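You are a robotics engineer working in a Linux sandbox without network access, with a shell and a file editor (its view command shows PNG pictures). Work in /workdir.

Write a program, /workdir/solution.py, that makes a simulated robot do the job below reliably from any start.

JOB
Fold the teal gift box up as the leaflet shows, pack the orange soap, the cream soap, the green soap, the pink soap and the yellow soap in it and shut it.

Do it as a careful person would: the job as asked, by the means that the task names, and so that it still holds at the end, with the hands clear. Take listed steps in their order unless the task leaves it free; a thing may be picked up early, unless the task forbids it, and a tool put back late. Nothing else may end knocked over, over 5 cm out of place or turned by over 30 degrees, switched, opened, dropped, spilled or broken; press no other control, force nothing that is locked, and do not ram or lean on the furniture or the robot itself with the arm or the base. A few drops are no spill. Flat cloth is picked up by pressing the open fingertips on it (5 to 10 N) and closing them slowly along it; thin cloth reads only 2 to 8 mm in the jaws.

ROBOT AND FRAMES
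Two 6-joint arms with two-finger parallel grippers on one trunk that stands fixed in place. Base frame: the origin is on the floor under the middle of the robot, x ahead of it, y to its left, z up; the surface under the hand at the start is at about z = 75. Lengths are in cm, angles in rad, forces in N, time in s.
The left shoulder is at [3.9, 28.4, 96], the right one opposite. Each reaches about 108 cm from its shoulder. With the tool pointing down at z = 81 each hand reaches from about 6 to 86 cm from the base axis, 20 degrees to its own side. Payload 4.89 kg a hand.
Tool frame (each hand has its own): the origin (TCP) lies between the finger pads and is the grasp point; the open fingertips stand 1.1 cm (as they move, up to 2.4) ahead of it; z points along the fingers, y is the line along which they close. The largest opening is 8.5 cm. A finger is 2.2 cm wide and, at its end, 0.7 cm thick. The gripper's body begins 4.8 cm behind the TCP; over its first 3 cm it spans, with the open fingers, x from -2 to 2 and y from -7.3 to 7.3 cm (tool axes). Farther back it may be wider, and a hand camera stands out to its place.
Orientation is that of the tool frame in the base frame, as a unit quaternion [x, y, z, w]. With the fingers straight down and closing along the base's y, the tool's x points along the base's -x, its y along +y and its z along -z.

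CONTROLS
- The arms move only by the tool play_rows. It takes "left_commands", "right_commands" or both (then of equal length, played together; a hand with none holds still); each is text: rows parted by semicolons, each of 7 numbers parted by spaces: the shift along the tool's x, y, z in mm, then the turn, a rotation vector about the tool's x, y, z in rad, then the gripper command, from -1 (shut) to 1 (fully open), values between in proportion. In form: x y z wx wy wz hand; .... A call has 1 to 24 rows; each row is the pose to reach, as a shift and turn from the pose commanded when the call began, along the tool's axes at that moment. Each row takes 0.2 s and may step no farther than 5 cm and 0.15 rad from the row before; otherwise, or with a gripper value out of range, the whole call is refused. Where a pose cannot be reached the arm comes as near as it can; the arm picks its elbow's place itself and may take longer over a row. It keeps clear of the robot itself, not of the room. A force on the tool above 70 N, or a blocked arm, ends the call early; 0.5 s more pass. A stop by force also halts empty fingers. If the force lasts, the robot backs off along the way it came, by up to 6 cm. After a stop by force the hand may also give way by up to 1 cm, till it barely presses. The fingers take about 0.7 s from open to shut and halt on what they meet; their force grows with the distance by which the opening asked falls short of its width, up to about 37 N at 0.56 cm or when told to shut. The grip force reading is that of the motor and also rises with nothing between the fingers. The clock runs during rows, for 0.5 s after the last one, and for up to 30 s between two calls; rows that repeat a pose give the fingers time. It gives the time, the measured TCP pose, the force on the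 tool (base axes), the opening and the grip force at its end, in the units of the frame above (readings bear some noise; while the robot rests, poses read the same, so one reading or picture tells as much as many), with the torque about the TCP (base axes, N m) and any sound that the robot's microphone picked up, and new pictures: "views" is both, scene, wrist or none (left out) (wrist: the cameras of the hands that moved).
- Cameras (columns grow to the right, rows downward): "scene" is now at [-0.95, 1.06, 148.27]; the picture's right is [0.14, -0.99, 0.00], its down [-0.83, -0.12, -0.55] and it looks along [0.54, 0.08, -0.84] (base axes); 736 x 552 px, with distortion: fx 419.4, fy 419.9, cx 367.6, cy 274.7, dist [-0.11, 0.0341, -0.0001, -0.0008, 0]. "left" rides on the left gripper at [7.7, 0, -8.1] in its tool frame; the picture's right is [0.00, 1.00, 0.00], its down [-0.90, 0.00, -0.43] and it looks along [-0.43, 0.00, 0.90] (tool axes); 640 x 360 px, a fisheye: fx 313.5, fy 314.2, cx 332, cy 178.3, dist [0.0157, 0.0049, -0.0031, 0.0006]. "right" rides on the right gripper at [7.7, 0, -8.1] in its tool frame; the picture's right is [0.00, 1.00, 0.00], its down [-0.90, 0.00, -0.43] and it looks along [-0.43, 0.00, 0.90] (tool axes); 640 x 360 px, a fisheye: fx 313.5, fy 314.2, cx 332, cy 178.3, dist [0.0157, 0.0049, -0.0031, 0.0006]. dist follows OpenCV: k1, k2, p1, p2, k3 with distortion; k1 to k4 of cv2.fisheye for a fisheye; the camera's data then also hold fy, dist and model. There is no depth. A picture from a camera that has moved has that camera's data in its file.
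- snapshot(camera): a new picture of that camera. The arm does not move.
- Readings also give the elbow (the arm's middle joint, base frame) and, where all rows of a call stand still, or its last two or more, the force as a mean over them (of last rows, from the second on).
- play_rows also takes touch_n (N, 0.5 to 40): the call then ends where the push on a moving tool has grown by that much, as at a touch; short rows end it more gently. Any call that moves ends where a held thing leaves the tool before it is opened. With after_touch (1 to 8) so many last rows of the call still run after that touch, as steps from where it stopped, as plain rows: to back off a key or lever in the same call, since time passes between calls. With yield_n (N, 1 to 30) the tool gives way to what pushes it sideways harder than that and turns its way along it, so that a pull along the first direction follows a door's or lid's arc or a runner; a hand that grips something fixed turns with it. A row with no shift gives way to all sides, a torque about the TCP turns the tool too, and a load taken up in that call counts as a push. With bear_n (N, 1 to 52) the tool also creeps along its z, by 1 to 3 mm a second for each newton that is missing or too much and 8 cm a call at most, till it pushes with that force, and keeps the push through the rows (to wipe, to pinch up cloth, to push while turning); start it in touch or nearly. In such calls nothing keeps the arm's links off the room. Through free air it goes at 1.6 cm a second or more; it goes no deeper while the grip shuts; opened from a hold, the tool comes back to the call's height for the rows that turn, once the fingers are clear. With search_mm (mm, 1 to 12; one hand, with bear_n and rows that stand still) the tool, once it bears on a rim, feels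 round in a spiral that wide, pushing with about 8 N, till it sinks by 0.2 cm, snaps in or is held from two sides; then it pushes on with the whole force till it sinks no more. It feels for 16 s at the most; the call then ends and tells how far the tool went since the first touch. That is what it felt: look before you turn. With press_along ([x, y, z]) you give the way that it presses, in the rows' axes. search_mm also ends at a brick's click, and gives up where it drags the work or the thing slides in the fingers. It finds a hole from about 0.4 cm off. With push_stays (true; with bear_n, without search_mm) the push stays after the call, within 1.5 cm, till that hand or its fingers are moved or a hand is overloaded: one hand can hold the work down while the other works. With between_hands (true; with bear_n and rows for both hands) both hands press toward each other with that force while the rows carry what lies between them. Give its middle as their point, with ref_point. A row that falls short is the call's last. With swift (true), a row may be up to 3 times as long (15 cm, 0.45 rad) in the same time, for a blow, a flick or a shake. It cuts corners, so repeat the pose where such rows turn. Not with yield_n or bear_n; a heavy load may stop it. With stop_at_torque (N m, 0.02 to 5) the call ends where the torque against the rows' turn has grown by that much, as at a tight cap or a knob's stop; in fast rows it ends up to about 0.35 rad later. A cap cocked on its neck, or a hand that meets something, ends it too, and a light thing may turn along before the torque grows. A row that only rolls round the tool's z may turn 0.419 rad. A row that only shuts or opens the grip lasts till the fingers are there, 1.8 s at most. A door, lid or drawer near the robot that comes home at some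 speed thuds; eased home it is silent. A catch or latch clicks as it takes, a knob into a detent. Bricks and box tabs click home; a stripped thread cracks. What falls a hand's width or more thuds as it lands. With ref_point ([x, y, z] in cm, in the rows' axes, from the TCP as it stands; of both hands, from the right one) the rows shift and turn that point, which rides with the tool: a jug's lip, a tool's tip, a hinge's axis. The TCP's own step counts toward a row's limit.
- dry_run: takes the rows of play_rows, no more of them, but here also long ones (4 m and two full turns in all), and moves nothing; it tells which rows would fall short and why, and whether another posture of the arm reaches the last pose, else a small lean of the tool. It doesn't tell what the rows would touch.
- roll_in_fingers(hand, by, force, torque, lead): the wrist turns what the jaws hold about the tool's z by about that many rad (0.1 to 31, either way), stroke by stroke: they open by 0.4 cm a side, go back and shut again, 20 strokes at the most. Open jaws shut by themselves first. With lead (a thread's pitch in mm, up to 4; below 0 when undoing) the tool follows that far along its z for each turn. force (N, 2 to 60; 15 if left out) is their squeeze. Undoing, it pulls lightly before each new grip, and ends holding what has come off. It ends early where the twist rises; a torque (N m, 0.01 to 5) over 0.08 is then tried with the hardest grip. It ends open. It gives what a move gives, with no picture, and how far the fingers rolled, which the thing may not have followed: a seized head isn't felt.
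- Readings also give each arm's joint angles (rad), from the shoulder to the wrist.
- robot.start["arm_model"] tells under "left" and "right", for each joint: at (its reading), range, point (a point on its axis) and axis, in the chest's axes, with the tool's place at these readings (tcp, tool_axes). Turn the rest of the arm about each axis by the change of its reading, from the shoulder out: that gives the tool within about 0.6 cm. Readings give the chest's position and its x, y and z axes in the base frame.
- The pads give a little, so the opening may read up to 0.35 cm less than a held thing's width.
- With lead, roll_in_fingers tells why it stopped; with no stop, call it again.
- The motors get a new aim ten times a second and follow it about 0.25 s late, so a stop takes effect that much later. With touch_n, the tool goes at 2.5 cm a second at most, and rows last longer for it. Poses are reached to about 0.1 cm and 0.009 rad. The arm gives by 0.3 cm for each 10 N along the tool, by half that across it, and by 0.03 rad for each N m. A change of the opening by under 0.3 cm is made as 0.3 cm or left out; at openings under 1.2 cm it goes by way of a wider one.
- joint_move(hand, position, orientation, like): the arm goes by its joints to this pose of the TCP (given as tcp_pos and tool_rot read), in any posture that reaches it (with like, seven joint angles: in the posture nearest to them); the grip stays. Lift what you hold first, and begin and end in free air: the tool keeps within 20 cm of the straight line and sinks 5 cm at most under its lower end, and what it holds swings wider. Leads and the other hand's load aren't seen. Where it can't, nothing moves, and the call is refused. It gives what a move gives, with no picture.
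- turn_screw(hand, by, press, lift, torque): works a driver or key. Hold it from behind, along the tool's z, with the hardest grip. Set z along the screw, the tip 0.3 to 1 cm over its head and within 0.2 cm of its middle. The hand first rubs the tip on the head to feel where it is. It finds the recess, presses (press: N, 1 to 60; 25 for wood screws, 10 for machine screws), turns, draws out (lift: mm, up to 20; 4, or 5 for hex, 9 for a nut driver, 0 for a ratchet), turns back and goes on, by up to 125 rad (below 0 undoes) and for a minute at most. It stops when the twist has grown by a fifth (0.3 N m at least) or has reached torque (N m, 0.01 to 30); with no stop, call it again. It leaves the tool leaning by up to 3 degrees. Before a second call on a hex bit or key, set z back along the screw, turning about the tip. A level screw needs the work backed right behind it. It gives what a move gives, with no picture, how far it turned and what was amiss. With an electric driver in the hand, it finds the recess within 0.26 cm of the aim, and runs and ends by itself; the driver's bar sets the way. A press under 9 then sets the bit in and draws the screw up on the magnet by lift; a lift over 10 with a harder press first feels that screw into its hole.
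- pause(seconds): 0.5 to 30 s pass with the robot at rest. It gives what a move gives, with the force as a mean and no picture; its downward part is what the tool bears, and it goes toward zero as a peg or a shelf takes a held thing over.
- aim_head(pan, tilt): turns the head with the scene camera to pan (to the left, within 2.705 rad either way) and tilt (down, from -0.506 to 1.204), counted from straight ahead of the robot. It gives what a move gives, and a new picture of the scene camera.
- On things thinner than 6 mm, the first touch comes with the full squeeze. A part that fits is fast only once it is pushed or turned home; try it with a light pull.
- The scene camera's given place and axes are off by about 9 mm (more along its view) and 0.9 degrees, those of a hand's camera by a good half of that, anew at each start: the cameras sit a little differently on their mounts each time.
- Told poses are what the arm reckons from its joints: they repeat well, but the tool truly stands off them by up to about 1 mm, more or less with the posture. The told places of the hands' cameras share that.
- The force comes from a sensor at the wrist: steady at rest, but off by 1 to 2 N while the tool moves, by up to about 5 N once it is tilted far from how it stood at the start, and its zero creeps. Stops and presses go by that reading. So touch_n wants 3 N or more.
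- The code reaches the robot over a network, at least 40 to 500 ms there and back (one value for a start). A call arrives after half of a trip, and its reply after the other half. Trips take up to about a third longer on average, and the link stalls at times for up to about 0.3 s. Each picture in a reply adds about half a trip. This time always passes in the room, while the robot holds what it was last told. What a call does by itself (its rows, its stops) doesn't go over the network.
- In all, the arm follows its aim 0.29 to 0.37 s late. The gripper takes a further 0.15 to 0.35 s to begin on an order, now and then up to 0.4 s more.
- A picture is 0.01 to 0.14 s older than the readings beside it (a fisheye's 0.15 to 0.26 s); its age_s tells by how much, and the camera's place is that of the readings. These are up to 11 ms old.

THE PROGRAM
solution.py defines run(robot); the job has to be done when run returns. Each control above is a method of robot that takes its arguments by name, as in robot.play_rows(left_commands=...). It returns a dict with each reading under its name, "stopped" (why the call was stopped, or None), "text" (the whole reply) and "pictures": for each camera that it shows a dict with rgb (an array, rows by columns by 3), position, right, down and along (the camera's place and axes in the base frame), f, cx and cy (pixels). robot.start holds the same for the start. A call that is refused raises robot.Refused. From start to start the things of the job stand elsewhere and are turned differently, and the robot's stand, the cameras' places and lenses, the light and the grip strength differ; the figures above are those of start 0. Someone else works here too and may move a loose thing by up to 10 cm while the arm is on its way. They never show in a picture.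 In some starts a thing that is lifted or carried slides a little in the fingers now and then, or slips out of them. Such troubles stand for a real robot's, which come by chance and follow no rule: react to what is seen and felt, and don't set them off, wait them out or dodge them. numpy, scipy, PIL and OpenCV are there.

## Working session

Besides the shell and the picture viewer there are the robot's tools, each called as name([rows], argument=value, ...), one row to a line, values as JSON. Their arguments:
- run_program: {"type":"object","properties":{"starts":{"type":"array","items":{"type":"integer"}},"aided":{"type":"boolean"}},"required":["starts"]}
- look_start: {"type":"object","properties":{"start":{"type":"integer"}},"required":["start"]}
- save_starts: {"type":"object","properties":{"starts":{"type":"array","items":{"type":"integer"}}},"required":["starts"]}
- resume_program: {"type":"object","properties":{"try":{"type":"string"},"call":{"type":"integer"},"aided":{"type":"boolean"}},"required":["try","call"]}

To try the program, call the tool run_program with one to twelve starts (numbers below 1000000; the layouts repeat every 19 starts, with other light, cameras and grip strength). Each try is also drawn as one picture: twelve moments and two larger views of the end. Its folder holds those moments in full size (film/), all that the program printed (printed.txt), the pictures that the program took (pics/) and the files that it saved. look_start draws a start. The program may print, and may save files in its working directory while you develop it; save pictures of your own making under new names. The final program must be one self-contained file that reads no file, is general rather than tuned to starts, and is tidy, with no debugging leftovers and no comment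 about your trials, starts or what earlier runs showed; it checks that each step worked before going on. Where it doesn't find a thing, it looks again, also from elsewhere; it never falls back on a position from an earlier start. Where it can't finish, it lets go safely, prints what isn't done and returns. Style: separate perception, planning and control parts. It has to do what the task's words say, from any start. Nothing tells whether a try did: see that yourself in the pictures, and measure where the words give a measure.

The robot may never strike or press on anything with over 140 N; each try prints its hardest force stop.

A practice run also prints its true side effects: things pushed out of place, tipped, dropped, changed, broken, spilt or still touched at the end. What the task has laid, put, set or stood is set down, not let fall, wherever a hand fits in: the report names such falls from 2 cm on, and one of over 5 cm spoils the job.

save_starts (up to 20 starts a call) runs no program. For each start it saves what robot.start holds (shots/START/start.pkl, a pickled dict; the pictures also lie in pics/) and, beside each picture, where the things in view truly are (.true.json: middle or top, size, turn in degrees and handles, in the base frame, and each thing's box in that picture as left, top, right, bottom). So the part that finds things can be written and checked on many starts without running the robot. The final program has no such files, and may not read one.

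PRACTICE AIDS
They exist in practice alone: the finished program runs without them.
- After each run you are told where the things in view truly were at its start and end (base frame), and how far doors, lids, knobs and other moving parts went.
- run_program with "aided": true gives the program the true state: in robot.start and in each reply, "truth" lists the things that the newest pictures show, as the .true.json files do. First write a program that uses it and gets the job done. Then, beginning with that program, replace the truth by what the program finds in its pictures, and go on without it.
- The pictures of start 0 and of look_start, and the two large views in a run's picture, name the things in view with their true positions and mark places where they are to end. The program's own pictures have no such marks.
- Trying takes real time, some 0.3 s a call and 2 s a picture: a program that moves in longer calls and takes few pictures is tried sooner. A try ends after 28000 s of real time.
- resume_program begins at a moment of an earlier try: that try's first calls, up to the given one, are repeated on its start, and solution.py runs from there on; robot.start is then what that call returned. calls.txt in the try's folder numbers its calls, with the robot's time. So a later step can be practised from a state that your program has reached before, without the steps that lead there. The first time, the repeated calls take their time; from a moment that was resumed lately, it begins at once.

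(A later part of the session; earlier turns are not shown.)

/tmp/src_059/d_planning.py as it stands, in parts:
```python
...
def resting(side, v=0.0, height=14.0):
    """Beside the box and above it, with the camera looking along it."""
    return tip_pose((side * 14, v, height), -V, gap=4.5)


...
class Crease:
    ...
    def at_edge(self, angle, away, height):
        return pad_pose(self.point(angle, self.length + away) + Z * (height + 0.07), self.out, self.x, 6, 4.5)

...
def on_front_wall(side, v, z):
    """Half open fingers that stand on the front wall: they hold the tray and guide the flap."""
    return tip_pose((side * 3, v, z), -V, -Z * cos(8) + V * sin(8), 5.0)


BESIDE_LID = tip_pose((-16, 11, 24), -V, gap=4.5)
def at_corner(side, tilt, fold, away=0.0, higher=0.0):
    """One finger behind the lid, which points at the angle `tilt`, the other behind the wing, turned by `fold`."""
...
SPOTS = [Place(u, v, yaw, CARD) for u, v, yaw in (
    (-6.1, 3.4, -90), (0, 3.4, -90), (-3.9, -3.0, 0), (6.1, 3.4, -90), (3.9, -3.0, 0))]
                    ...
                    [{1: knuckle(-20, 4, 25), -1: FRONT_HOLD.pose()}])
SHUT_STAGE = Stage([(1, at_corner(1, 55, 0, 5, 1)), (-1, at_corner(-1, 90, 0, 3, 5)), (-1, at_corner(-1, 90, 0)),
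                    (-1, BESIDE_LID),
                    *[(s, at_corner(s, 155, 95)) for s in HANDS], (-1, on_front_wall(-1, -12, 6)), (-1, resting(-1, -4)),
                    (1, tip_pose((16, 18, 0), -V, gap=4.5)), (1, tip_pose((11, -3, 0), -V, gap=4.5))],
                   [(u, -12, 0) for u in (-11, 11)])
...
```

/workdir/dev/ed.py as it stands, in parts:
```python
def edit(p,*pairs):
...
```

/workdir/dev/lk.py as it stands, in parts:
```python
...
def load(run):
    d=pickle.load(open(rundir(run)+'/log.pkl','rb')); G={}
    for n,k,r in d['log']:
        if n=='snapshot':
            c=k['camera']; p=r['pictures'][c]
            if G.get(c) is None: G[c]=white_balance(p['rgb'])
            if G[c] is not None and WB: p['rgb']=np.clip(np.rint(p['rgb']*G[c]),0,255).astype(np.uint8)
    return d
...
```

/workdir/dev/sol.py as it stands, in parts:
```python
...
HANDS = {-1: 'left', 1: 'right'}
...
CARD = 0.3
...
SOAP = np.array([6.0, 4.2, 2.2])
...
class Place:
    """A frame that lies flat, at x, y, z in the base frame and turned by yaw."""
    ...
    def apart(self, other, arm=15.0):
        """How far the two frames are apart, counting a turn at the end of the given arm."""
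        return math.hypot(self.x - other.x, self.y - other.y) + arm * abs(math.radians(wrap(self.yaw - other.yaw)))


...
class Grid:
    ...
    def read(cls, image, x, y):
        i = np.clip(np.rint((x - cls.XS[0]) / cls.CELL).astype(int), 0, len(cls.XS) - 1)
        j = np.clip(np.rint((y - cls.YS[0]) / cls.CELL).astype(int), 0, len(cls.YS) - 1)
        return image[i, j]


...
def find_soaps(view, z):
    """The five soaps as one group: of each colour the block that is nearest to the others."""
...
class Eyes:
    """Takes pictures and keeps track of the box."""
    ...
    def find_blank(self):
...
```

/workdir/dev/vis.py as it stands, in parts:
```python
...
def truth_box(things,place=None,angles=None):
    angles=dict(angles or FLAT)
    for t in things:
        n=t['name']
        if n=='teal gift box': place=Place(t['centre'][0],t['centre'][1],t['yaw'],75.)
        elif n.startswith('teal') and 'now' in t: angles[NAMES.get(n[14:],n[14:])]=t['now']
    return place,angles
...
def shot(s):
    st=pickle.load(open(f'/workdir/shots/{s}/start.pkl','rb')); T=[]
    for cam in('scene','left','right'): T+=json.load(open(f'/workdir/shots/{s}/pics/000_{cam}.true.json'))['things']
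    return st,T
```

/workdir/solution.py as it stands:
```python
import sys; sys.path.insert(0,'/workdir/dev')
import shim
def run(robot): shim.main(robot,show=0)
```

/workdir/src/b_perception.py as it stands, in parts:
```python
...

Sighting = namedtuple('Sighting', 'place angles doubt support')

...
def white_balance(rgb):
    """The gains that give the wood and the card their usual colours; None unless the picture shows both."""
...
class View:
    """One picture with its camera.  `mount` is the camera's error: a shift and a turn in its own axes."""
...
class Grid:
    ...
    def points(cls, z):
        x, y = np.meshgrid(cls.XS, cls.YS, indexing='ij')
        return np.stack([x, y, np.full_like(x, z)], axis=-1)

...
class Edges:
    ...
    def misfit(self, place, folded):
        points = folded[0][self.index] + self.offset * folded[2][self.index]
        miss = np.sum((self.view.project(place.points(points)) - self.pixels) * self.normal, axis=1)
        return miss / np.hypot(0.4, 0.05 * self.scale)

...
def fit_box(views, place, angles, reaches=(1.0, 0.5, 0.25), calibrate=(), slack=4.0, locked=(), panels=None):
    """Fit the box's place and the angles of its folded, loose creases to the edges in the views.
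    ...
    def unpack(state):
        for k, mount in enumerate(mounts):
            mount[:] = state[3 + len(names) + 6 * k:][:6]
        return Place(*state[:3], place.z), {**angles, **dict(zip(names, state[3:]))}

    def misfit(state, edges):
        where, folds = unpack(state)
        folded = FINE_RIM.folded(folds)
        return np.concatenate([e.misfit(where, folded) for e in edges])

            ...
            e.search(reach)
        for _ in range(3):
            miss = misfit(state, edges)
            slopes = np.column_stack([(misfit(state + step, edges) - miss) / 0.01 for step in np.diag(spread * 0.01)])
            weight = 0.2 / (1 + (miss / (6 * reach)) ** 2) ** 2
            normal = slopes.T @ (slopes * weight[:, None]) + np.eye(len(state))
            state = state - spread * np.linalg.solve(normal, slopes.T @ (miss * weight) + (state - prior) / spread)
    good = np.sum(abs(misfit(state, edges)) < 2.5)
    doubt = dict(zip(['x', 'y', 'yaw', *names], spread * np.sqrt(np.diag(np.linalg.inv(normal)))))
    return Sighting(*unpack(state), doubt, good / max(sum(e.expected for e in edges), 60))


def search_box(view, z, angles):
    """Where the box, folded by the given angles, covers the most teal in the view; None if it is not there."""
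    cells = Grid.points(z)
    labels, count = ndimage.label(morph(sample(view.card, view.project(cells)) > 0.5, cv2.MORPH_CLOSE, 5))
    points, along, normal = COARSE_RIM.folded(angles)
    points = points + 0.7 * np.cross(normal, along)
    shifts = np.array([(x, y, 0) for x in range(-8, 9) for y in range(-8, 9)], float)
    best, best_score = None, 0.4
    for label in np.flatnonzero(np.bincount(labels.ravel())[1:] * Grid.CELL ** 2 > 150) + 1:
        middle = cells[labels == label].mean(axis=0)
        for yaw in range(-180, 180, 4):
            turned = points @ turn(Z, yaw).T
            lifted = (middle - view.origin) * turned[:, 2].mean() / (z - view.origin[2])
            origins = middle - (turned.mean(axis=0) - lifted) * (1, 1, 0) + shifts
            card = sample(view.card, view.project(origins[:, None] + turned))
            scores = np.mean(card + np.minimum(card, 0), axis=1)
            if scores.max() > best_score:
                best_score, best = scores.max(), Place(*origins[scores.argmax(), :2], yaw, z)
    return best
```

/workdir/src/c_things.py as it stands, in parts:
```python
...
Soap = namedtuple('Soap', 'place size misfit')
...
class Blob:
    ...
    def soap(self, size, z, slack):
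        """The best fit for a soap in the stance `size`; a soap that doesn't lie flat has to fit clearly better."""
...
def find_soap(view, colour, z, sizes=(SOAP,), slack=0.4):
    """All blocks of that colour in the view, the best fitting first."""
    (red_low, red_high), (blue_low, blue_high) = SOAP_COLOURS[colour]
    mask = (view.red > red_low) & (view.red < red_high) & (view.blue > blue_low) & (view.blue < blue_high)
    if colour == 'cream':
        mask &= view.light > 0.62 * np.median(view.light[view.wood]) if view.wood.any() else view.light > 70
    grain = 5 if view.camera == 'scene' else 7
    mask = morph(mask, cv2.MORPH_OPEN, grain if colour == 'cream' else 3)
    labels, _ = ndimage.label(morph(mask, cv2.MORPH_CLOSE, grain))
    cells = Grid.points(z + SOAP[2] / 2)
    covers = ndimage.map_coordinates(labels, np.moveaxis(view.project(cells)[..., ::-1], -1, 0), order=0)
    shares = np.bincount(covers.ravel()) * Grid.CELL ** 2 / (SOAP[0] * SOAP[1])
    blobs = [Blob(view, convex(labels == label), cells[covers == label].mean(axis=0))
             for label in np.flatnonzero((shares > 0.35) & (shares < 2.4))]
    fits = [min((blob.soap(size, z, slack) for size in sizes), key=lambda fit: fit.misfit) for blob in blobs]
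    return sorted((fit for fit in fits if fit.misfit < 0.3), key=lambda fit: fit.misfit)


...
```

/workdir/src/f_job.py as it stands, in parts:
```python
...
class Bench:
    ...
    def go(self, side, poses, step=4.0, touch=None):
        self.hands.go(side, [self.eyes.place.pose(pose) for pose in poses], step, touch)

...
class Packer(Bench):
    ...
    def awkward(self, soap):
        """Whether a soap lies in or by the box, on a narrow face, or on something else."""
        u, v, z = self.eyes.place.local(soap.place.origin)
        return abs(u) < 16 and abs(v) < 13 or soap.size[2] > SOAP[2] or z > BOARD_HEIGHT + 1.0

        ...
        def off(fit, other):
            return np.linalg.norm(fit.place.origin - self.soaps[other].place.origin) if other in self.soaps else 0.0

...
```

```bash
cd /workdir/dev; export OMP_NUM_THREADS=1; cat > t20.py <<'E'
"""the scene camera's finds in the saved starts"""
from lk import *
from multiprocessing import Pool
def one(s):
    st,T=shot(s); p=st['pictures']['scene']; g=white_balance(p['rgb']); v=View('scene',p,np.zeros(6),1.0 if g is None else g)
    tp,_=truth_box(T); b=search_box(v,75,FLAT); S={t['name'][:-5]:t for t in json.load(open(f'/workdir/shots/{s}/pics/000_scene.true.json'))['things'] if t['name'].endswith(' soap')}
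    f=find_soaps(v,75+BOARD_HEIGHT); txt=[]
    if g is None: txt.append('no wb')
    if not b or tp.apart(b)>4: txt.append('box %s'%(b and round(tp.apart(b),1)))
    for c in SOAP_COLOURS:
        if c not in f: txt.append(c+(' missed' if c in S else ' hidden'))
        elif c not in S: txt.append(c+' false')
        elif (e:=np.hypot(f[c].place.x-S[c]['centre'][0],f[c].place.y-S[c]['centre'][1]))>4.5: txt.append('%s off %.1f'%(c,e))
    return s,txt
if __name__=='__main__':
    for s,t in Pool(2).map(one,range(900000,900060),1):
        if t: print(s,s%19,*t,sep=' | ')
E
time python3 t20.py; time python3 reg.py all059 059 | cut -c1-190
```

```text
real	0m53.340s
user	1m42.169s
sys	0m1.131s
multiprocessing.pool.RemoteTraceback: 
"""
Traceback (most recent call last):
  File "/workdir/dev/reg.py", line 16, in one
    if ('lid',0.1,55) in scans: scans=list(LID_SCANS)
                                           ^^^^^^^^^
NameError: name 'LID_SCANS' is not defined
"""

The above exception was the direct cause of the following exception:

Traceback (most recent call last):
  File "/workdir/dev/reg.py", line 27, in <module>
    R=[x for o in Pool(2).map(one,runs,1) for x in o]; pickle.dump(R,open(f'/tmp/reg_{sys.argv[1]}.pkl','wb'))
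                  ~~~~~~~~~~~^^^^^^^^^^^^
NameError: name 'LID_SCANS' is not defined

real	1m37.017s
user	3m7.218s
sys	0m1.075s
```

```bash
cd /workdir/dev; export OMP_NUM_THREADS=1; sed -i '/LID_SCANS/d' reg.py; time python3 reg.py allbase 059 | cut -c1-170
```

```text
('side', 0, 115) 24 sup 0.85 min 0.76 rms 0.14 0.17 0.49
('front ear', -44, 125) 24 sup 0.76 min 0.64 rms 0.09 0.16 0.46
     059_start44 110 -0.10 -0.41 0.3 sup 0.79 {'right front ear': (92, 86)}
('back ear', -44, 125) 24 sup 0.75 min 0.64 rms 0.11 0.08 0.48
('front wall', 30, 100) 12 sup 0.68 min 0.60 rms 0.11 0.13 0.36
('back wall', 0, 70) 12 sup 0.56 min 0.44 rms 0.19 0.10 0.56
     059_start40 196 0.08 -0.21 0.4 sup 0.54 {'back wall': (30, 31), 'lid': (3, 0), 'flap': (7, 20)}
     059_start43 185 0.42 0.05 1.3 sup 0.58 {'back wall': (31, 31), 'lid': (0, 0), 'flap': (14, 19)}
     059_start44 177 0.27 -0.15 0.5 sup 0.55 {'back wall': (31, 30), 'lid': (0, 12), 'flap': (11, 21)}
     059_start50 191 -0.10 -0.02 0.2 sup 0.54 {'back wall': (31, 30), 'lid': (2, 0), 'flap': (8, 20)}
     059_start51 170 -0.12 0.05 0.0 sup 0.63 {'back wall': (31, 31), 'lid': (0, 12), 'flap': (15, 19)}
     059_start54 179 0.27 -0.02 0.7 sup 0.57 {'back wall': (31, 30), 'lid': (0, 12), 'flap': (12, 20)}
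('back wall', 0, 50) 12 sup 0.87 min 0.79 rms 0.17 0.10 0.41
('floor', 'back wall', 0.1, 30) 36 sup 0.77 min 0.46 rms 0.21 0.09 0.46
     059_start43 229 0.49 -0.16 1.0 sup 0.89 {'floor': (2, 3), 'back wall': (3, 3)}
     059_start43 258 0.53 0.03 1.2 sup 0.53 {'floor': (3, 4), 'back wall': (3, 4)}
('wing', 0, 100) 24 sup 0.85 min 0.78 rms 0.22 0.10 0.47
     059_start43 240 0.48 -0.12 1.1 sup 0.78 {'right wing': (49, 49)}
     059_start48 274 0.42 -0.03 0.6 sup 0.78 {'right wing': (46, 47)}
('back wall', 0.1, 45) 36 sup 0.82 min 0.61 rms 0.15 0.12 0.46
('flap', 0, 100) 12 sup 0.57 min 0.45 rms 0.22 0.13 0.47
     059_start43 265 0.51 0.06 1.1 sup 0.50 {'flap': (84, 82)}
('back wall', 10, 75) 22 sup 0.67 min 0.57 rms 0.07 0.12 0.55
('lid', 55, 72) 9 sup 0.57 min 0.47 rms 0.10 0.13 0.52
('lid', 30, 96) 25 sup 0.71 min 0.56 rms 0.06 0.10 0.41
     059_start39 401 -0.02 0.08 -0.1 sup 0.72 {'lid': (88, 92), 'flap': (77, 88)}
     059_start40 446 -0.01 -0.07 0.1 sup 0.73 {'lid': (90, 92), 'flap': (73, 88)}
     059_start43 418 0.14 -0.23 0.7 sup 0.77 {'lid': (89, 92), 'flap': (72, 88)}
     059_start44 403 0.09 -0.23 0.8 sup 0.73 {'lid': (90, 92), 'flap': (74, 88)}
     059_start46 402 -0.01 -0.11 -0.0 sup 0.74 {'lid': (90, 92), 'flap': (72, 88)}
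     059_start48 440 0.15 -0.02 0.6 sup 0.76 {'lid': (89, 92), 'flap': (73, 88)}
     059_start49 399 -0.04 -0.04 -0.1 sup 0.70 {'lid': (90, 92), 'flap': (71, 88)}
     059_start50 396 -0.05 0.02 -0.4 sup 0.79 {'lid': (89, 92), 'flap': (72, 88)}
     059_start50 415 0.07 0.03 -0.3 sup 0.69 {'lid': (89, 92), 'flap': (74, 88)}
     059_start50 434 -0.05 0.04 -0.4 sup 0.80 {'lid': (89, 92), 'flap': (73, 88)}
     059_start55 450 -0.08 -0.03 -0.3 sup 0.78 {'lid': (89, 92), 'flap': (72, 88)}
('back wall', 10, 92) 5 sup 0.73 min 0.60 rms 0.05 0.11 0.26
time 145.7187876701355
real	2m26.549s
user	4m33.928s
sys	0m0.959s
```

```bash
cd /workdir/dev; cat ../src/e_control.py; cat build.py
```

```text
# ======================================================================================================
# Control
# ======================================================================================================

class Stopped(Failure):
    """A move was ended by a touch, by a force, or by the loss of what the hand held."""


class OutOfReach(Failure):
    """A move ended short of its goal."""


class Hands:
    """Moves the two hands along poses in the base frame.  A side is -1 (left) or 1 (right)."""
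    ROWS = 24

    def __init__(self, robot):
        self.robot, self.reply, self.heard, self.loaded = robot, robot.start, '', False
        chest = np.array(robot.start['chest position'])
        self.arms = {s: Arm(robot.start['arm_model'][name], chest) for s, name in HANDS.items()}
        self.aim = {s: self.measured(s) for s in HANDS}
        self.zero = {s: np.zeros(3) for s in HANDS}

    def reading(self, side, name):
        return np.array(self.reply[f'{HANDS[side]}_{name}'], float)

    def measured(self, side):
        return Pose(self.reading(side, 'tcp_pos'), Rotation.from_quat(self.reading(side, 'tool_rot')).as_matrix(),
                    min(8.5, float(self.reading(side, 'opening'))))

    def force(self, side):
        return self.reading(side, 'ft_force') - self.zero[side]

    def astray(self, side):
        """How far the hand is from where it was sent, in cm; a turn counts as 10 cm for each rad."""
        now, aim = self.measured(side), self.aim[side]
        return max(np.linalg.norm(now.p - aim.p), 10 * Rotation.from_matrix(now.R.T @ aim.R).magnitude())

    def tare(self, side):
        """In free air: take the force as zero, and the hand to be where it reads."""
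        self.zero[side] = self.reading(side, 'ft_force')
        if self.astray(side) > 0.15:
            self.resync(side)

    def resync(self, *sides):
        self.aim.update({s: self.measured(s)._replace(gap=self.aim[s].gap) for s in sides})

    def take(self, reply):
        self.reply = reply
        self.heard += str(reply.get('heard') or '')

    def wait(self, seconds):
        self.take(self.robot.pause(seconds=seconds))

    def rows(self, side, poses):
        p, R, _ = self.aim[side]
        return ';'.join('%.2f %.2f %.2f %.5f %.5f %.5f %.4f' % (
            *((pose.p - p) @ R * 10), *Rotation.from_matrix(R.T @ pose.R).as_rotvec(),
            np.clip(pose.gap / 4.25 - 1, -1, 1)) for pose in poses)

    @contextmanager
    def carrying(self):
        """Meanwhile it is a mishap when a thing leaves the fingers."""
        self.loaded = True
        try:
            yield
        finally:
            self.loaded = False

    def play(self, paths, touch=None):
        """Play paths of equal length, one row a pose.  Gives what is left of them where card slid out of a hand."""
        options = {'touch_n': touch} if touch else {}
        length = len(next(iter(paths.values())))
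        for first in range(0, length, self.ROWS):
            parts = {s: path[first:first + self.ROWS] for s, path in paths.items()}
            commands = {HANDS[s] + '_commands': self.rows(s, part) for s, part in parts.items()}
            try:
                self.take(self.robot.play_rows(**commands, **options))
            except self.robot.Refused as refusal:
                raise Failure(f'a move was refused: {refusal}') from refusal
            self.aim.update({s: part[-1] for s, part in parts.items()})
            if stop := self.reply['stopped']:
                meant = {s: paths.get(s, [self.aim[s]] * length) for s in HANDS}
                self.resync(*HANDS)
                row = re.search(r'row (\d+).*left the tool', stop)
                if self.loaded or not row:
                    raise Stopped(stop)
                return {s: path[min(first + int(row[1]), length) - 1:] for s, path in meant.items()}
            if any('out of reach' in key for key in self.reply) and max(map(self.astray, paths)) > 0.4:
                self.resync(*paths)
                raise OutOfReach('a pose is out of reach')
        return {}

    def in_rows(self, waypoints, step):
        """Straight paths from waypoint to waypoint, with both hands in step if both have waypoints."""
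        paths = {s: [self.aim[s]] for s in waypoints}
        for goals in zip(*waypoints.values()):
            legs = [(path[-1], goal) for path, goal in zip(paths.values(), goals)]
            turns = [Rotation.from_matrix(a.R.T @ b.R).as_rotvec() for a, b in legs]
            count = math.ceil(max(1, *[np.linalg.norm(b.p - a.p) / step for a, b in legs],
                                  *[np.linalg.norm(w) / 0.14 for w in turns]))
            for path, (a, b), w in zip(paths.values(), legs, turns):
                path += [Pose(a.p + (b.p - a.p) * k, a.R @ Rotation.from_rotvec(w * k).as_matrix(), b.gap)
                         for k in np.arange(1, count + 1) / count]
        return {s: path[1:] for s, path in paths.items()}

    def follow(self, waypoints, step=4.0, touch=None):
        """Go through the waypoints; a call that ends early as card slides through the fingers is taken up again."""
        for _ in range(8):
            if not (waypoints := self.play(self.in_rows(waypoints, step), touch)):
                return
        raise Stopped('the card keeps catching in the fingers')

    def go(self, side, poses, step=4.0, touch=None):
        self.follow({side: poses}, step, touch)

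    def touches(self, side, poses, force, step=0.5):
        """Go on till something is touched; False if nothing was."""
        try:
            self.go(side, poses, step, force)
        except Stopped:
            return True
        return False

    def travel(self, side, goal, height):
        """Rise to the height, cross over while turning the way that the wrist allows, and come down.

        The hand ends as near to the goal as the arm reaches.
        """
        start, arm = self.aim[side], self.arms[side]
        goal = arm.within(goal)
        over = [shifted(pose, Z * max(0.0, height - pose.p[2])) for pose in (start, goal)]
        roll = arm.roll(goal.p, goal.R) - arm.roll(start.p, start.R)
        if abs(roll) > 120:
            over.insert(1, Pose((over[0].p + over[1].p) / 2, start.R @ turn(Z, -roll / 2), goal.gap))
        for _ in range(2):
            with suppress(OutOfReach):
                return self.go(side, [arm.within(pose) for pose in over] + [goal])
            over = over[-1:]

    def rise(self, side, height):
        self.travel(side, shifted(self.aim[side], Z * max(0.0, height - self.aim[side].p[2])), 0)

    def balls(self):
        return [ball for s, arm in self.arms.items() for ball in arm.whole(self.measured(s))]
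import glob,sys
def source(): return ''.join(open(f).read() for f in sorted(glob.glob('/workdir/src/[a-z]_*.py')))
open('/workdir/dev/sol.py','w').write(source())
if 'final' in sys.argv: open('/workdir/solution.py','w').write(source())
```

```bash
cd /workdir/dev; sed -n 30,170p ../src/a_model.py; sed -n 1,219p ../src/d_planning.py
```

```text
HALF = CARD / 2
SOAP = np.array([6.0, 4.2, 2.2])
BOARD_HEIGHT = 0.7

Pose = namedtuple('Pose', 'p R gap')
Panel = namedtuple('Panel', 'parent hinge out outline')


class Failure(Exception):
    """A step did not work."""


def cos(deg):
    return math.cos(math.radians(deg))


def sin(deg):
    return math.sin(math.radians(deg))


def unit(v):
    v = np.asarray(v, float)
    return v / np.maximum(np.linalg.norm(v, axis=-1, keepdims=True), 1e-9)


def turn(axis, deg):
    return Rotation.from_rotvec(np.asarray(axis, float) * math.radians(deg)).as_matrix()


def wrap(deg, period=360):
    return (deg + period / 2) % period - period / 2


class Place:
    """A frame that lies flat, at x, y, z in the base frame and turned by yaw."""

    def __init__(self, x, y, yaw, z):
        self.x, self.y, self.yaw, self.z = x, y, yaw, z
        self.origin = np.array([x, y, z], float)
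        self.R = turn(Z, yaw)

    def points(self, local):
        return np.asarray(local, float) @ self.R.T + self.origin

    def local(self, points):
        return (np.asarray(points, float) - self.origin) @ self.R

    def pose(self, pose):
        return Pose(self.points(pose.p), self.R @ pose.R, pose.gap)

    def apart(self, other, arm=15.0):
        """How far the two frames are apart, counting a turn at the end of the given arm."""
        return math.hypot(self.x - other.x, self.y - other.y) + arm * abs(math.radians(wrap(self.yaw - other.yaw)))


def cutting_pattern():
    """The panels of the flat blank, parents first.  The floor's own angle tips the tray about its back edge."""
    def band(v0, v1, u0, u1=None):
        u1 = u0 if u1 is None else u1
        return [(-u0, v0), (u0, v0), (u1, v1), (-u1, v1)]

    panels = {
        'floor': Panel(None, (0, 8.15), -V, band(-8.15, 8.15, 10.65)),
        'front wall': Panel('floor', (0, -8.15), -V, band(-8.15, -12.95, 10.75)),
        'wall top': Panel('front wall', (0, -12.95), -V, band(-12.95, -13.6, 10.3)),
        'inner wall': Panel('wall top', (0, -13.6), -V, band(-13.6, -18.15, 10.3, 10.0)),
        'back wall': Panel('floor', (0, 8.15), V, band(8.15, 13.0, 10.55)),
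        'lid': Panel('back wall', (0, 13.0), V, band(13.0, 28.3, 10.2)),
        'flap': Panel('lid', (0, 28.3), V, band(28.3, 32.2, 9.6, 8.55)),
    }
    side = [(10.65, -7.85), (15.45, -7.85), (15.45, 7.85), (10.65, 7.85)]
    ear = [(10.9, 7.85), (15.15, 7.85), (15.15, 11.8), (14.15, 13.6), (10.9, 13.6)]
    wing = [(10.2, 13.7), (11.4, 14.15), (12.5, 15.2), (13.35, 16.5), (14.05, 18.2), (14.05, 26.05), (10.2, 27.5)]
    for s, name in HANDS.items():
        panels[name + ' side'] = Panel('floor', (s * 10.65, 0), s * U, [(s * u, v) for u, v in side])
        panels[name + ' wing'] = Panel('lid', (s * 10.2, 22.3), s * U, [(s * u, v) for u, v in wing])
        for t, end in ((-1, ' front ear'), (1, ' back ear')):
            panels[name + end] = Panel(name + ' side', (s * 13, t * 7.85), t * V, [(s * u, t * v) for u, v in ear])
    for name, panel in panels.items():
        outline = np.array([(u, v, HALF) for u, v in panel.outline])
        if np.cross(outline[1] - outline[0], outline[2] - outline[1])[2] < 0:
            outline = outline[::-1]
        panels[name] = panel._replace(hinge=np.array([*panel.hinge, HALF]), outline=outline)
    return panels


PANELS = cutting_pattern()
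FLAT = {name: 0.0 for name in PANELS}
LOCKED_FRONT = {'front wall': 90.0, 'wall top': 83.0, 'inner wall': 97.0, 'left side': 89.5, 'right side': 89.5,
                'left front ear': 90.0, 'right front ear': 90.0}


def panel_frames(angles):
    """For each panel the rotation and shift that take it from the flat blank to where it stands."""
    frames = {None: (np.eye(3), np.zeros(3))}
    for name, panel in PANELS.items():
        R, t = frames[panel.parent]
        fold = turn(np.cross(panel.out, Z), angles[name])
        frames[name] = (R @ fold, t + R @ (panel.hinge - fold @ panel.hinge))
    del frames[None]
    return frames


class Rim:
    """Points along the edges of all panels, with the direction of each edge."""

    def __init__(self, spacing):
        points, along, owner = [], [], []
        for index, panel in enumerate(PANELS.values()):
            for a, b in zip(panel.outline, np.roll(panel.outline, -1, axis=0)):
                count = round(np.linalg.norm(b - a) / spacing)
                points += [a + (b - a) * (k + 0.5) / count for k in range(count)]
                along += [unit(b - a)] * count
                owner += [index] * count
        self.points, self.along, self.owner = np.array(points), np.array(along), np.array(owner)
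        beyond = self.points + 0.05 * np.cross(self.along, Z)
        self.cut = ~np.any([inside(panel.outline, beyond) for panel in PANELS.values()], axis=0)

    def folded(self, angles):
        """The points, their edges' directions and their panels' normals in the box frame."""
        frames = list(panel_frames(angles).values())
        R = np.array([R for R, _ in frames])[self.owner]
        t = np.array([t for _, t in frames])[self.owner]
        return np.einsum('nij,nj->ni', R, self.points) + t, np.einsum('nij,nj->ni', R, self.along), R[:, :, 2]


def inside(outline, points, margin=0.0):
    """Which points lie within a convex, counter-clockwise outline (in its plane)."""
    inward = unit(np.cross(Z, np.roll(outline, -1, axis=0) - outline))
    return np.all(points @ inward.T - np.sum(outline * inward, axis=1) > margin, axis=1)


FINE_RIM, COARSE_RIM = Rim(0.6), Rim(2.5)


# ======================================================================================================
# Planning: paths of the hands, all in the box frame
# ======================================================================================================

FINGER_WIDTH, FINGER_THICKNESS = 2.2, 0.7
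WALL = 4.85


def fingertip_lead(gap):
    """How far the fingertips stand ahead of the TCP."""
    return math.sqrt(5.75 ** 2 - (3.7 - (8.5 - gap) / 2) ** 2) - 3.34


def tip_pose(tip, x, z=-Z, gap=0.0):
    """The middle between the fingertips is at `tip`; x and z are the tool's axes."""
    z = unit(z)
    x = unit(x - np.dot(x, z) * z)
    return Pose(np.asarray(tip, float) - z * fingertip_lead(gap), np.column_stack([x, np.cross(z, x), z]), gap)


def pad_pose(tip, out, x, lean, gap):
    """The end of the pad on the side `out` is at `tip`, and the hand leans to that side."""
    pose = tip_pose(tip, x, -Z * cos(lean) - out * sin(lean), gap)
    return shifted(pose, -pose.R[:, 1] * np.sign(pose.R[:, 1] @ out) * gap / 2)


def shifted(pose, by):
    return pose._replace(p=pose.p + by)


def resting(side, v=0.0, height=14.0):
    """Beside the box and above it, with the camera looking along it."""
    return tip_pose((side * 14, v, height), -V, gap=4.5)


def holding(u, v, away, lean, height):
    """Shut fingers over a point of the card, leaning away from the work."""
    away = unit(away)
    return tip_pose((u, v, height + FINGER_WIDTH / 2 * sin(lean)), away, -Z * cos(lean) - away * sin(lean))


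class Hold(namedtuple('Hold', 'u v away lean push')):
    """Where shut fingers press the card on the table, and the sideways force that the work will put on them."""

    def pose(self, height=0.0):
        return holding(self.u, self.v, self.away, self.lean, height)


FLOOR_HOLDS = {s: Hold(s * 3, 0, s * U, 25, s * 5 * U) for s in HANDS}
FRONT_HOLD = Hold(-3, 3, 0.7 * V - U, 26, 6 * V)
BACK_HOLDS = {s: Hold(s * 1.5, 1.5, s * U - 0.2 * V, 24, -7 * V) for s in HANDS}
LID_HOLDS = {s: Hold(s * 3, 22, s * U, 20, 0 * U) for s in HANDS}
WING_HOLDS = {s: Hold(s * 3, 22, s * U, 20, s * 5 * U) for s in HANDS}
FLAP_HOLDS = {s: Hold(s * 3, 19, s * U - 0.8 * V, 26, -6 * V) for s in HANDS}
CORNER_HOLD = Hold(6, -3.5, U - 0.3 * V, 24, 0 * U)


class Crease:
    """A crease of a panel that lies flat, worked with the outer pad of a half open hand."""

    def __init__(self, hinge, out, x, length):
        self.hinge, self.out, self.x, self.length = np.array([*hinge, HALF]), out, x, length

    def point(self, angle, radius):
        """On the panel's outer face."""
        along, outer = self.out * cos(angle) + Z * sin(angle), self.out * sin(angle) - Z * cos(angle)
        return self.hinge + along * radius + outer * HALF

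    def at_edge(self, angle, away, height):
        return pad_pose(self.point(angle, self.length + away) + Z * (height + 0.07), self.out, self.x, 6, 4.5)

    def at_face(self, angle, radius=None):
        radius = radius or self.length - 0.9
        return pad_pose(self.point(angle, radius), self.out, self.x, np.interp(angle, [90, 150], [25, 0]), 3.2)

    def wedge(self, height=0.4, depth=0.7):
        """The pad slips under the lifted edge."""
        return [pad_pose(self.hinge + self.out * (self.length + away) + Z * (z - HALF), self.out, self.x, 25, 3.2)
                for away, z in ((1.2, 1.2), (0.6, height), (-depth, height))]

    def arc(self, start, end, radius=None):
        return [self.at_face(a, radius) for a in np.linspace(start, end, max(2, round(abs(end - start) / 10) + 1))]


SIDES = {s: Crease((s * 10.65, 0), s * U, -V, 4.8) for s in HANDS}
WINGS = {s: Crease((s * 10.2, 22.3), s * U, -V, 3.85) for s in HANDS}
FLAPS = {s: Crease((s, 28.3), V, s * U, 3.9) for s in HANDS}
INNER_WALL = Crease((0, -13.25), -V, U, 4.9)
FRONT = Crease((0, -8.15), -V, U, 10.0)
BACKS = {s: Crease((s, 8.15), V, s * U, 24.05) for s in HANDS}


def at_ear(side, end, angle):
    """Shut fingers against the outer face of an ear that is turned in by the angle."""
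    along = end * V * cos(angle) - side * U * sin(angle)
    outer = end * V * sin(angle) + side * U * cos(angle)
    tip = np.array([side * 10.65, end * 7.85, np.interp(angle, [0, 110], [0.7, 2.2])]) + 4.0 * along
    tip += outer * (HALF + FINGER_WIDTH / 2 * abs(outer[0]) + 0.75 * abs(outer[1]))
    return tip_pose(tip, side * U, -Z - side * U * np.interp(angle, [0, 90], [0.14, 0]))


def on_side_wall(side, height, gap):
    return tip_pose((side * 10.65, 0, height), -V, gap=gap)


def knuckle(v, z, lean):
    """The inner corner of the shut fingertips is at v, z in front of the box."""
    return shifted(pad_pose((0, v, z), -V, U, lean, 0.0), 0.72 * (-V * cos(lean) - Z * sin(lean)))


def raising_front():
    return [knuckle(-8.3 - 7.6 * cos(a), HALF + 7.6 * sin(a), 25) for a in np.linspace(20, 88, 10)]


def rolling_front():
    """Push the inner wall over the ears, and open the hand astride the wall."""
    def over(angle, radius):
        return -8.0 + radius * sin(angle) - 0.3 * cos(angle), 5.0 + radius * cos(angle) + 0.3 * sin(angle)

    path = [knuckle(*over(a, np.interp(a, [0, 50], [2.9, 4.0])), np.interp(a, [0, 75], [25, 11]))
            for a in np.linspace(10, 75, 8)]
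    path += [path[-1]] * 3
    for gap in np.linspace(0.6, 4.8, 8):
        path += [pad_pose((0, *over(75, 3.5)), V, U, -11, gap)] * 2
    return path + [path[-1]] * 3


def catching_front(angle):
    """Raise a front wall that stands at the angle with its inner wall bent already, with the hand astride both."""
    def outside(angle, radius, lean, gap):
        return pad_pose(FRONT.point(angle, radius), -V, U, lean, gap)

    path = [shifted(outside(angle - 6, 6.0, 36, 8.0), Z * z) for z in np.linspace(10, 0, 7)]
    path += [outside(a, 4.1, 36, 8.0) for a in np.linspace(min(angle + 8, 90), 90, 8)]
    return path + [outside(90, 4.1, 36, 4.5)] * 6 + [outside(90, 4.1, lean, 4.3) for lean in np.linspace(31, 11, 5)]


def drawing_down():
    """Astride the front wall, draw the inner wall down."""
    path = []
    for a in (90, 105, 120, 135, 150):
        v, z = -7.5 + 3.3 * sin(a) - HALF * cos(a), 4.95 + 3.3 * cos(a) + HALF * sin(a)
        gap = v + 8.3 + np.interp(a, [90, 135, 180], [0.4, 0, -0.3])
        path += [pad_pose((0, v, z), V, U, -np.interp(a, [90, 150], [11, 0]), gap)] * 6
    return path


def astride_front(v, z, gap):
    return tip_pose((0, v, z), U, gap=gap)


def pinching_front():
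    steps = ((-7.0, 1.4, 2.6), (-7.0, 0.6, 2.6), (-7.3, 0.6, 2.0), (-7.5, 0.7, 1.6), (-7.7, 0.9, 1.2),
             (-7.8, 1.1, 0.8), (-7.8, 1.1, 0.0))
    return [astride_front(*step) for step in steps for _ in range(6)]


def on_wall_top(height):
    return holding(-7.5, -7.6, -U, 20, height)


def behind(side, v, z, lean, deeper=0.0):
    """The side of the shut fingers faces the lid's outside, with their end at v, z."""
    along, across = -Z * cos(lean) - V * sin(lean), V * cos(lean) - Z * sin(lean)
    twist = 25 if side < 0 else 0
    tip = np.array([side * 3, v, z]) + across * (FINGER_WIDTH / 2 * cos(twist) + FINGER_THICKNESS * sin(twist))
    return tip_pose(tip + along * deeper, across * cos(twist) + side * U * sin(twist), along)


def behind_back(side, angle, radius, lean, deeper=0.0):
    return behind(side, *BACKS[side].point(angle, radius)[1:], lean, deeper)


def tilting_lid(side, start, end):
    """Raise the back wall by the lid, and bend the lid forward till it points at the angle `end`."""
    low = [behind_back(side, a, np.interp(a, [45, 85], [20.2, 16]), 20, np.interp(a, [3, 11, 45, 70], [0.2, 2.5, 2.5, 0]))
           for a in np.linspace(start, 85, 16)]
    return low + [behind(side, 8.15 + 10 * cos(a) + HALF * sin(a), 5 + 10 * sin(a) - HALF * cos(a),
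                         np.interp(a, [90, 130], [20, 15])) for a in np.linspace(95, end, 4)]


def on_front_wall(side, v, z):
    """Half open fingers that stand on the front wall: they hold the tray and guide the flap."""
    return tip_pose((side * 3, v, z), -V, -Z * cos(8) + V * sin(8), 5.0)


BESIDE_LID = tip_pose((-16, 11, 24), -V, gap=4.5)


def at_corner(side, tilt, fold, away=0.0, higher=0.0):
    """One finger behind the lid, which points at the angle `tilt`, the other behind the wing, turned by `fold`."""
    gap, reach = 4.5, 2.7
    wall = min(90, 47 + (tilt - 55) * 0.85)
    hinge = np.array([0, 8.15 + WALL * cos(wall), HALF + WALL * sin(wall)])
    along, inner = V * cos(tilt) + Z * sin(tilt), Z * cos(tilt) - V * sin(tilt)
    wing, wing_outer = side * U * cos(fold) + inner * sin(fold), side * U * sin(fold) - inner * cos(fold)
    on_wing = hinge + along * np.interp(tilt, [55, 90], [13.5, 12.5]) + side * U * 10.2 + wing * reach
    on_lid = on_wing - (inner * reach + along * np.interp(tilt, [90, 155], [0, 2.2])) * sin(fold)
    on_lid = on_lid - side * U * math.sqrt(gap ** 2 - np.sum((on_lid - on_wing) ** 2))
    y = unit(on_wing - on_lid)
    z = -Z - side * U * 0.2 - V * np.interp(tilt, [55, 85, 110], [0.62, 0.3, 0.1])
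    z = unit(z - (z @ y) * y)
    x = np.cross(y, z) * np.sign(np.cross(y, z) @ (side * U + V))

    def foremost(finger, direction):
        return max((finger * y * (gap / 2 + t) + x * k * FINGER_WIDTH / 2) @ direction
                   for t in (0, FINGER_THICKNESS) for k in (-1, 1))

    tip = (on_lid + on_wing) / 2 + x * FINGER_WIDTH / 2
    tip = tip + inner * (inner @ (on_lid - tip) - HALF - away - foremost(-1, inner))
    if fold > 30:
        tip = tip + side * U * (wing_outer @ (on_wing - tip) + HALF + foremost(1, -wing_outer)) / max(sin(fold), 0.7)
    return tip_pose(tip + Z * higher, -x, z, gap)


# ======================================================================================================
# Planning: taking and placing the soaps
```

```bash
cd /workdir/dev; cat > lint.py <<'E'
import ast,re,collections
src=open('/workdir/dev/sol.py').read(); tree=ast.parse(src)
words=collections.Counter(re.findall(r'[A-Za-z_]\w*',src))
for n in ast.walk(tree):
    names=[n.name] if isinstance(n,(ast.FunctionDef,ast.ClassDef)) else [n.id] if isinstance(n,ast.Name) and isinstance(n.ctx,ast.Store) else [n.attr] if isinstance(n,ast.Attribute) and isinstance(n.ctx,ast.Store) else [a.asname or a.name for a in n.names] if isinstance(n,(ast.Import,ast.ImportFrom)) else []
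    for x in names:
        if words[x]<2: print('unused',x,n.lineno)
    if isinstance(n,ast.FunctionDef):
        loads={m.id for m in ast.walk(n) if isinstance(m,ast.Name) and isinstance(m.ctx,ast.Load)}
        for a in [a.arg for a in n.args.args]+[m.id for m in ast.walk(n) if isinstance(m,ast.Name) and isinstance(m.ctx,ast.Store)]:
            if a not in loads and a not in('self','_','cls'): print('unused local',n.name,a)
L=src.split('\n'); print(len(L),'lines; over 120:',sum(len(l)>120 for l in L),'max',max(map(len,L)))
print([i+1 for i,l in enumerate(L) if len(l)>120])
E
python3 lint.py; grep -n "\.doubt\|\.foreign\|\.mount\b" sol.py | head
```

```text
unused local search_box count
unused run 2079
2081 lines; over 120: 17 max 126
[193, 313, 385, 516, 677, 855, 945, 952, 1005, 1071, 1504, 1541, 1849, 1869, 1871, 1884, 1974]
211:        self.camera, self.data, self.mount = camera, picture, mount
221:        self.foreign = morph(morph(grey, cv2.MORPH_OPEN, 5), cv2.MORPH_DILATE, 5).astype(np.float32)
232:        return self.told_origin + self.told_axes @ self.mount[:3]
236:        return self.told_axes @ Rotation.from_rotvec(self.mount[3:]).as_matrix()
314:        keep &= (at > -0.1) & view.shows(pixels) & (sample(view.foreign, pixels, 1.0) < 0.5)
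333:        valid &= (self.profile(self.view.foreign, steps, 1.0) < 0.5) & (abs(steps) <= limit[:, None])
405:    mounts = [next(view.mount for view in views if view.camera == camera) for camera in calibrate]
```

```bash
cd /workdir/dev; awk 'length>120{print FILENAME":"FNR": "$0}' ../src/*.py | sed 's/^..\/src\///'
```

```text
b_perception.py:31:     outer, inner = (cv2.distanceTransform(m.astype(np.uint8), cv2.DIST_L2, cv2.DIST_MASK_PRECISE) for m in (~mask, mask))
b_perception.py:151:         keep = near & (abs(facing) > 0.12) & (cut | np.isinf(beyond)) | core & np.isfinite(within) & (near | (within > 0.8))
b_perception.py:223:     trials = [{**angles, **{name: a for part in parts for name, a in part.items()}} for parts in itertools.product(*ranges)]
c_things.py:63:             slopes = np.column_stack([(self.misfit(state + d, points)[0] - miss) / 0.02 for d in np.diag(spread * 0.02)])
c_things.py:224:         return fit_box(views, place, angles, (0.4, 0.25) if scans or reach > 1 else (1.0, 0.5, 0.25), locked=self.locked)
d_planning.py:178:     low = [behind_back(side, a, np.interp(a, [45, 85], [20.2, 16]), 20, np.interp(a, [3, 11, 45, 70], [0.2, 2.5, 2.5, 0]))
d_planning.py:268:     fitting = [(Grip(soap, side - spot.yaw), spot, 0.05 * rank) for rank, spot in enumerate(spots) for side in (-90, 90)]
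d_planning.py:275:     """Where to set a soap down again; at a slant if it stood on a narrow face, so that it lies back on its broad one."""
d_planning.py:328:                     *[(s, at_corner(s, 155, 95)) for s in HANDS], (-1, on_front_wall(-1, -12, 6)), (-1, resting(-1, -4)),
d_planning.py:394:         return [self.base + point for k in np.linspace(0, 1, 9) for point in (aside + elbow * k, elbow + (span - elbow) * k)]
f_job.py:180:         self.go(side, [crease.at_edge(a, -depth, level) for a in (*np.arange(step, end, step), *np.linspace(end, end / 2, 4))]
f_job.py:217:         """Let go of the card and lift the hands off it, the holding hand last; one arm may have to wait for the other."""
f_job.py:525:             if fits and fits[0].misfit < 0.12 and 2.5 < min(off(fit, other) for fit in fits) and off(fits[0], other) < 14:
f_job.py:545:         """The grip for a soap and its spot in the box; an awkward soap gets no spot, as it has to be laid down first."""
f_job.py:547:         free = [] if self.awkward(soap) or len(failed) > 1 else [spot for spot in SPOTS if spot not in self.packed.values()]
f_job.py:560:             if seen and np.linalg.norm((seen.place.origin - soap.place.origin)[:2]) < 0.3 and (seen.size == soap.size).all():
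f_job.py:650:         self.soaps[colour] = Soap(Place(*place.points(spot.origin)[:2], place.yaw + spot.yaw, place.z + CARD), SOAP, 0.0)
```

```bash
cd /workdir/dev; export OMP_NUM_THREADS=1; cat > /tmp/e2.py <<'E'
import sys; sys.path.insert(0,'/workdir/dev')
from ed import edit
edit('b_perception.py',
("'place angles doubt support'","'place angles support'"),
("    doubt = dict(zip(['x', 'y', 'yaw', *names], spread * np.sqrt(np.diag(np.linalg.inv(normal)))))\n",""),
("Sighting(*unpack(state), doubt, good","Sighting(*unpack(state), good"),
("labels, count = ndimage","labels, _ = ndimage"),
("(cv2.distanceTransform(m.astype(np.uint8), cv2.DIST_L2,","(cv2.distanceTransform(np.uint8(m), cv2.DIST_L2,"),
("(cut | np.isinf(beyond)) | core & np.isfinite(within) & (near | (within > 0.8))\n","(cut | np.isinf(beyond))\n        keep |= core & np.isfinite(within) & (near | (within > 0.8))\n"),
("for name, a in part.items()}} for parts in itertools.product(*ranges)]","for name, a in part.items()}}\n              for parts in itertools.product(*ranges)]"))
edit('c_things.py',
("            slopes = np.column_stack([(self.misfit(state + d, points)[0] - miss) / 0.02 for d in np.diag(spread * 0.02)])\n",
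 "            steps = np.diag(spread * 0.02)\n            slopes = np.column_stack([(self.misfit(state + step, points)[0] - miss) / 0.02 for step in steps])\n"),
("        return fit_box(views, place, angles, (0.4, 0.25) if scans or reach > 1 else (1.0, 0.5, 0.25), locked=self.locked)",
 "        reaches = (0.4, 0.25) if scans or reach > 1 else (1.0, 0.5, 0.25)\n        return fit_box(views, place, angles, reaches, locked=self.locked)"))
edit('d_planning.py',
("[20.2, 16]), 20, np.interp(a, [3, 11, 45, 70], [0.2, 2.5, 2.5, 0]))\n           for a in np.linspace(start, 85, 16)]","[20.2, 16]), 20,\n                       np.interp(a, [3, 11, 45, 70], [0.2, 2.5, 2.5, 0])) for a in np.linspace(start, 85, 16)]"),
("spot, 0.05 * rank) for rank,","spot, 0.05 * rank)\n               for rank,"),
("Where to set a soap down again; at a slant if it stood on a narrow face, so that it lies back on its broad one.","Where to set a soap down again; at a slant if it stood on a narrow face, so that it comes to lie flat."),
("""(-1, at_corner(-1, 90, 0)),
                    (-1, BESIDE_LID),
                    *[(s, at_corner(s, 155, 95)) for s in HANDS], (-1, on_front_wall(-1, -12, 6)), (-1, resting(-1, -4)),
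""","""(-1, at_corner(-1, 90, 0)),
                    (-1, BESIDE_LID), *[(s, at_corner(s, 155, 95)) for s in HANDS],
                    (-1, on_front_wall(-1, -12, 6)), (-1, resting(-1, -4)),
"""),
("for k in np.linspace(0, 1, 9) for point in (aside","for k in np.linspace(0, 1, 9)\n                for point in (aside"))
edit('f_job.py',
("""        self.go(side, [crease.at_edge(a, -depth, level) for a in (*np.arange(step, end, step), *np.linspace(end, end / 2, 4))]
                + [crease.at_edge(end / 2, 1.2, level)])
""","""        swing = (*np.arange(step, end, step), *np.linspace(end, end / 2, 4))
        self.go(side, [crease.at_edge(a, -depth, level) for a in swing] + [crease.at_edge(end / 2, 1.2, level)])
"""),
("Let go of the card and lift the hands off it, the holding hand last; one arm may have to wait for the other.","Let go of the card and lift the hands off it, the holding hand last; one may have to wait for the other."),
("""            if fits and fits[0].misfit < 0.12 and 2.5 < min(off(fit, other) for fit in fits) and off(fits[0], other) < 14:
""","""            moved = all(off(fit, other) > 2.5 for fit in fits)
            if fits and moved and fits[0].misfit < 0.12 and off(fits[0], other) < 14:
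"""),
("The grip for a soap and its spot in the box; an awkward soap gets no spot, as it has to be laid down first.","The grip for a soap and its spot in the box; an awkward soap gets none, as it has to be laid down first."),
("""        free = [] if self.awkward(soap) or len(failed) > 1 else [spot for spot in SPOTS if spot not in self.packed.values()]
""","""        direct = not self.awkward(soap) and len(failed) < 2
        free = [spot for spot in SPOTS if direct and spot not in self.packed.values()]
"""),
("""            if seen and np.linalg.norm((seen.place.origin - soap.place.origin)[:2]) < 0.3 and (seen.size == soap.size).all():
""","""            alike = seen and (seen.size == soap.size).all()
            if alike and np.linalg.norm((seen.place.origin - soap.place.origin)[:2]) < 0.3:
"""),
("""        self.soaps[colour] = Soap(Place(*place.points(spot.origin)[:2], place.yaw + spot.yaw, place.z + CARD), SOAP, 0.0)
""","""        meant = Place(*place.points(spot.origin)[:2], place.yaw + spot.yaw, place.z + CARD)
        self.soaps[colour] = Soap(meant, SOAP, 0.0)
"""))
E
python3 /tmp/e2.py; python3 build.py; python3 lint.py; grep -n "doubt\|Sighting\|gains" mock.py; for l in 0 15; do python3 mock.py $l > /tmp/mk$l 2>&1 & done; wait; tail -4 /tmp/mk0 /tmp/mk15 | cut -c1-200
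```

```text
unused run 2088
2090 lines; over 120: 0 max 120
[]tail: option used in invalid context -- 4
```

```bash
cd /workdir/dev; for l in 0 15; do tail -n 5 /tmp/mk$l | cut -c1-200; done; cat > /tmp/p8.py <<'E'
import sys; sys.path.insert(0,'/workdir/dev')
from lk import *
st,T=shot(900027)
class R:
    start=st
    def aim_head(s,**k): return st
    def snapshot(s,camera): return st
E=Eyes(R()); t=time.process_time(); E.find_blank(); print(E.gains,E.place.x,E.place.y,E.place.yaw,truth_box(T)[0].origin,time.process_time()-t, np.asarray(st['pictures']['scene']['rgb']).dtype,type(st['pictures']['scene']['rgb']))
E
python3 /tmp/p8.py; python3 build.py final; head -3 ../solution.py
```

```text
The box is folded, packed and shut.
0 t 909 calls 327 pics 74 worker 1 fold_sides:slide(-1,)(43 19 -100) roll_front:slide(1,)(51 13 -90) raise_back:slide(1,)(34 13 -95) fold_wings:slide(1,)(36 18 -90) fold_flap:slide(1,)(34 13 -95) pack
    arms 0.5 fold<fold_side<fold_sides 9 10 row 15/15
    card right -0.1 travel<raise_back lid row 5/15
    card right 0.0 travel<check_lid<shut lid row 2/5
The box is folded, packed and shut.
15 t 929 calls 336 pics 76 worker -1 fold_ears:slide(1,)(45 16 -90) fold_ears:slide(1,)(48 21 -90) roll_front:slide(-1,)(52 18 -85) raise_back:slide(-1,)(36 25 -105) fold_wings:slide(1,)(34 19 -75) fo
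    card left -0.1 travel<raise_back lid row 5/15
    things left -0.5 tuck_wings<shut 
    card right 0.0 travel<check_lid<shut lid row 2/5
{'scene': array([0.89583414, 1.        , 1.07788415])} 35.49243505614979 17.43644876695836 -90.38723184729896 [34.9 16.6 75. ] 0.7093423990000001 uint8 <class 'numpy.ndarray'>
"""Fold the teal gift box, pack the five soaps in it and shut it.

The file has five parts: the model (frames and the card's cutting pattern), perception, planning,
```

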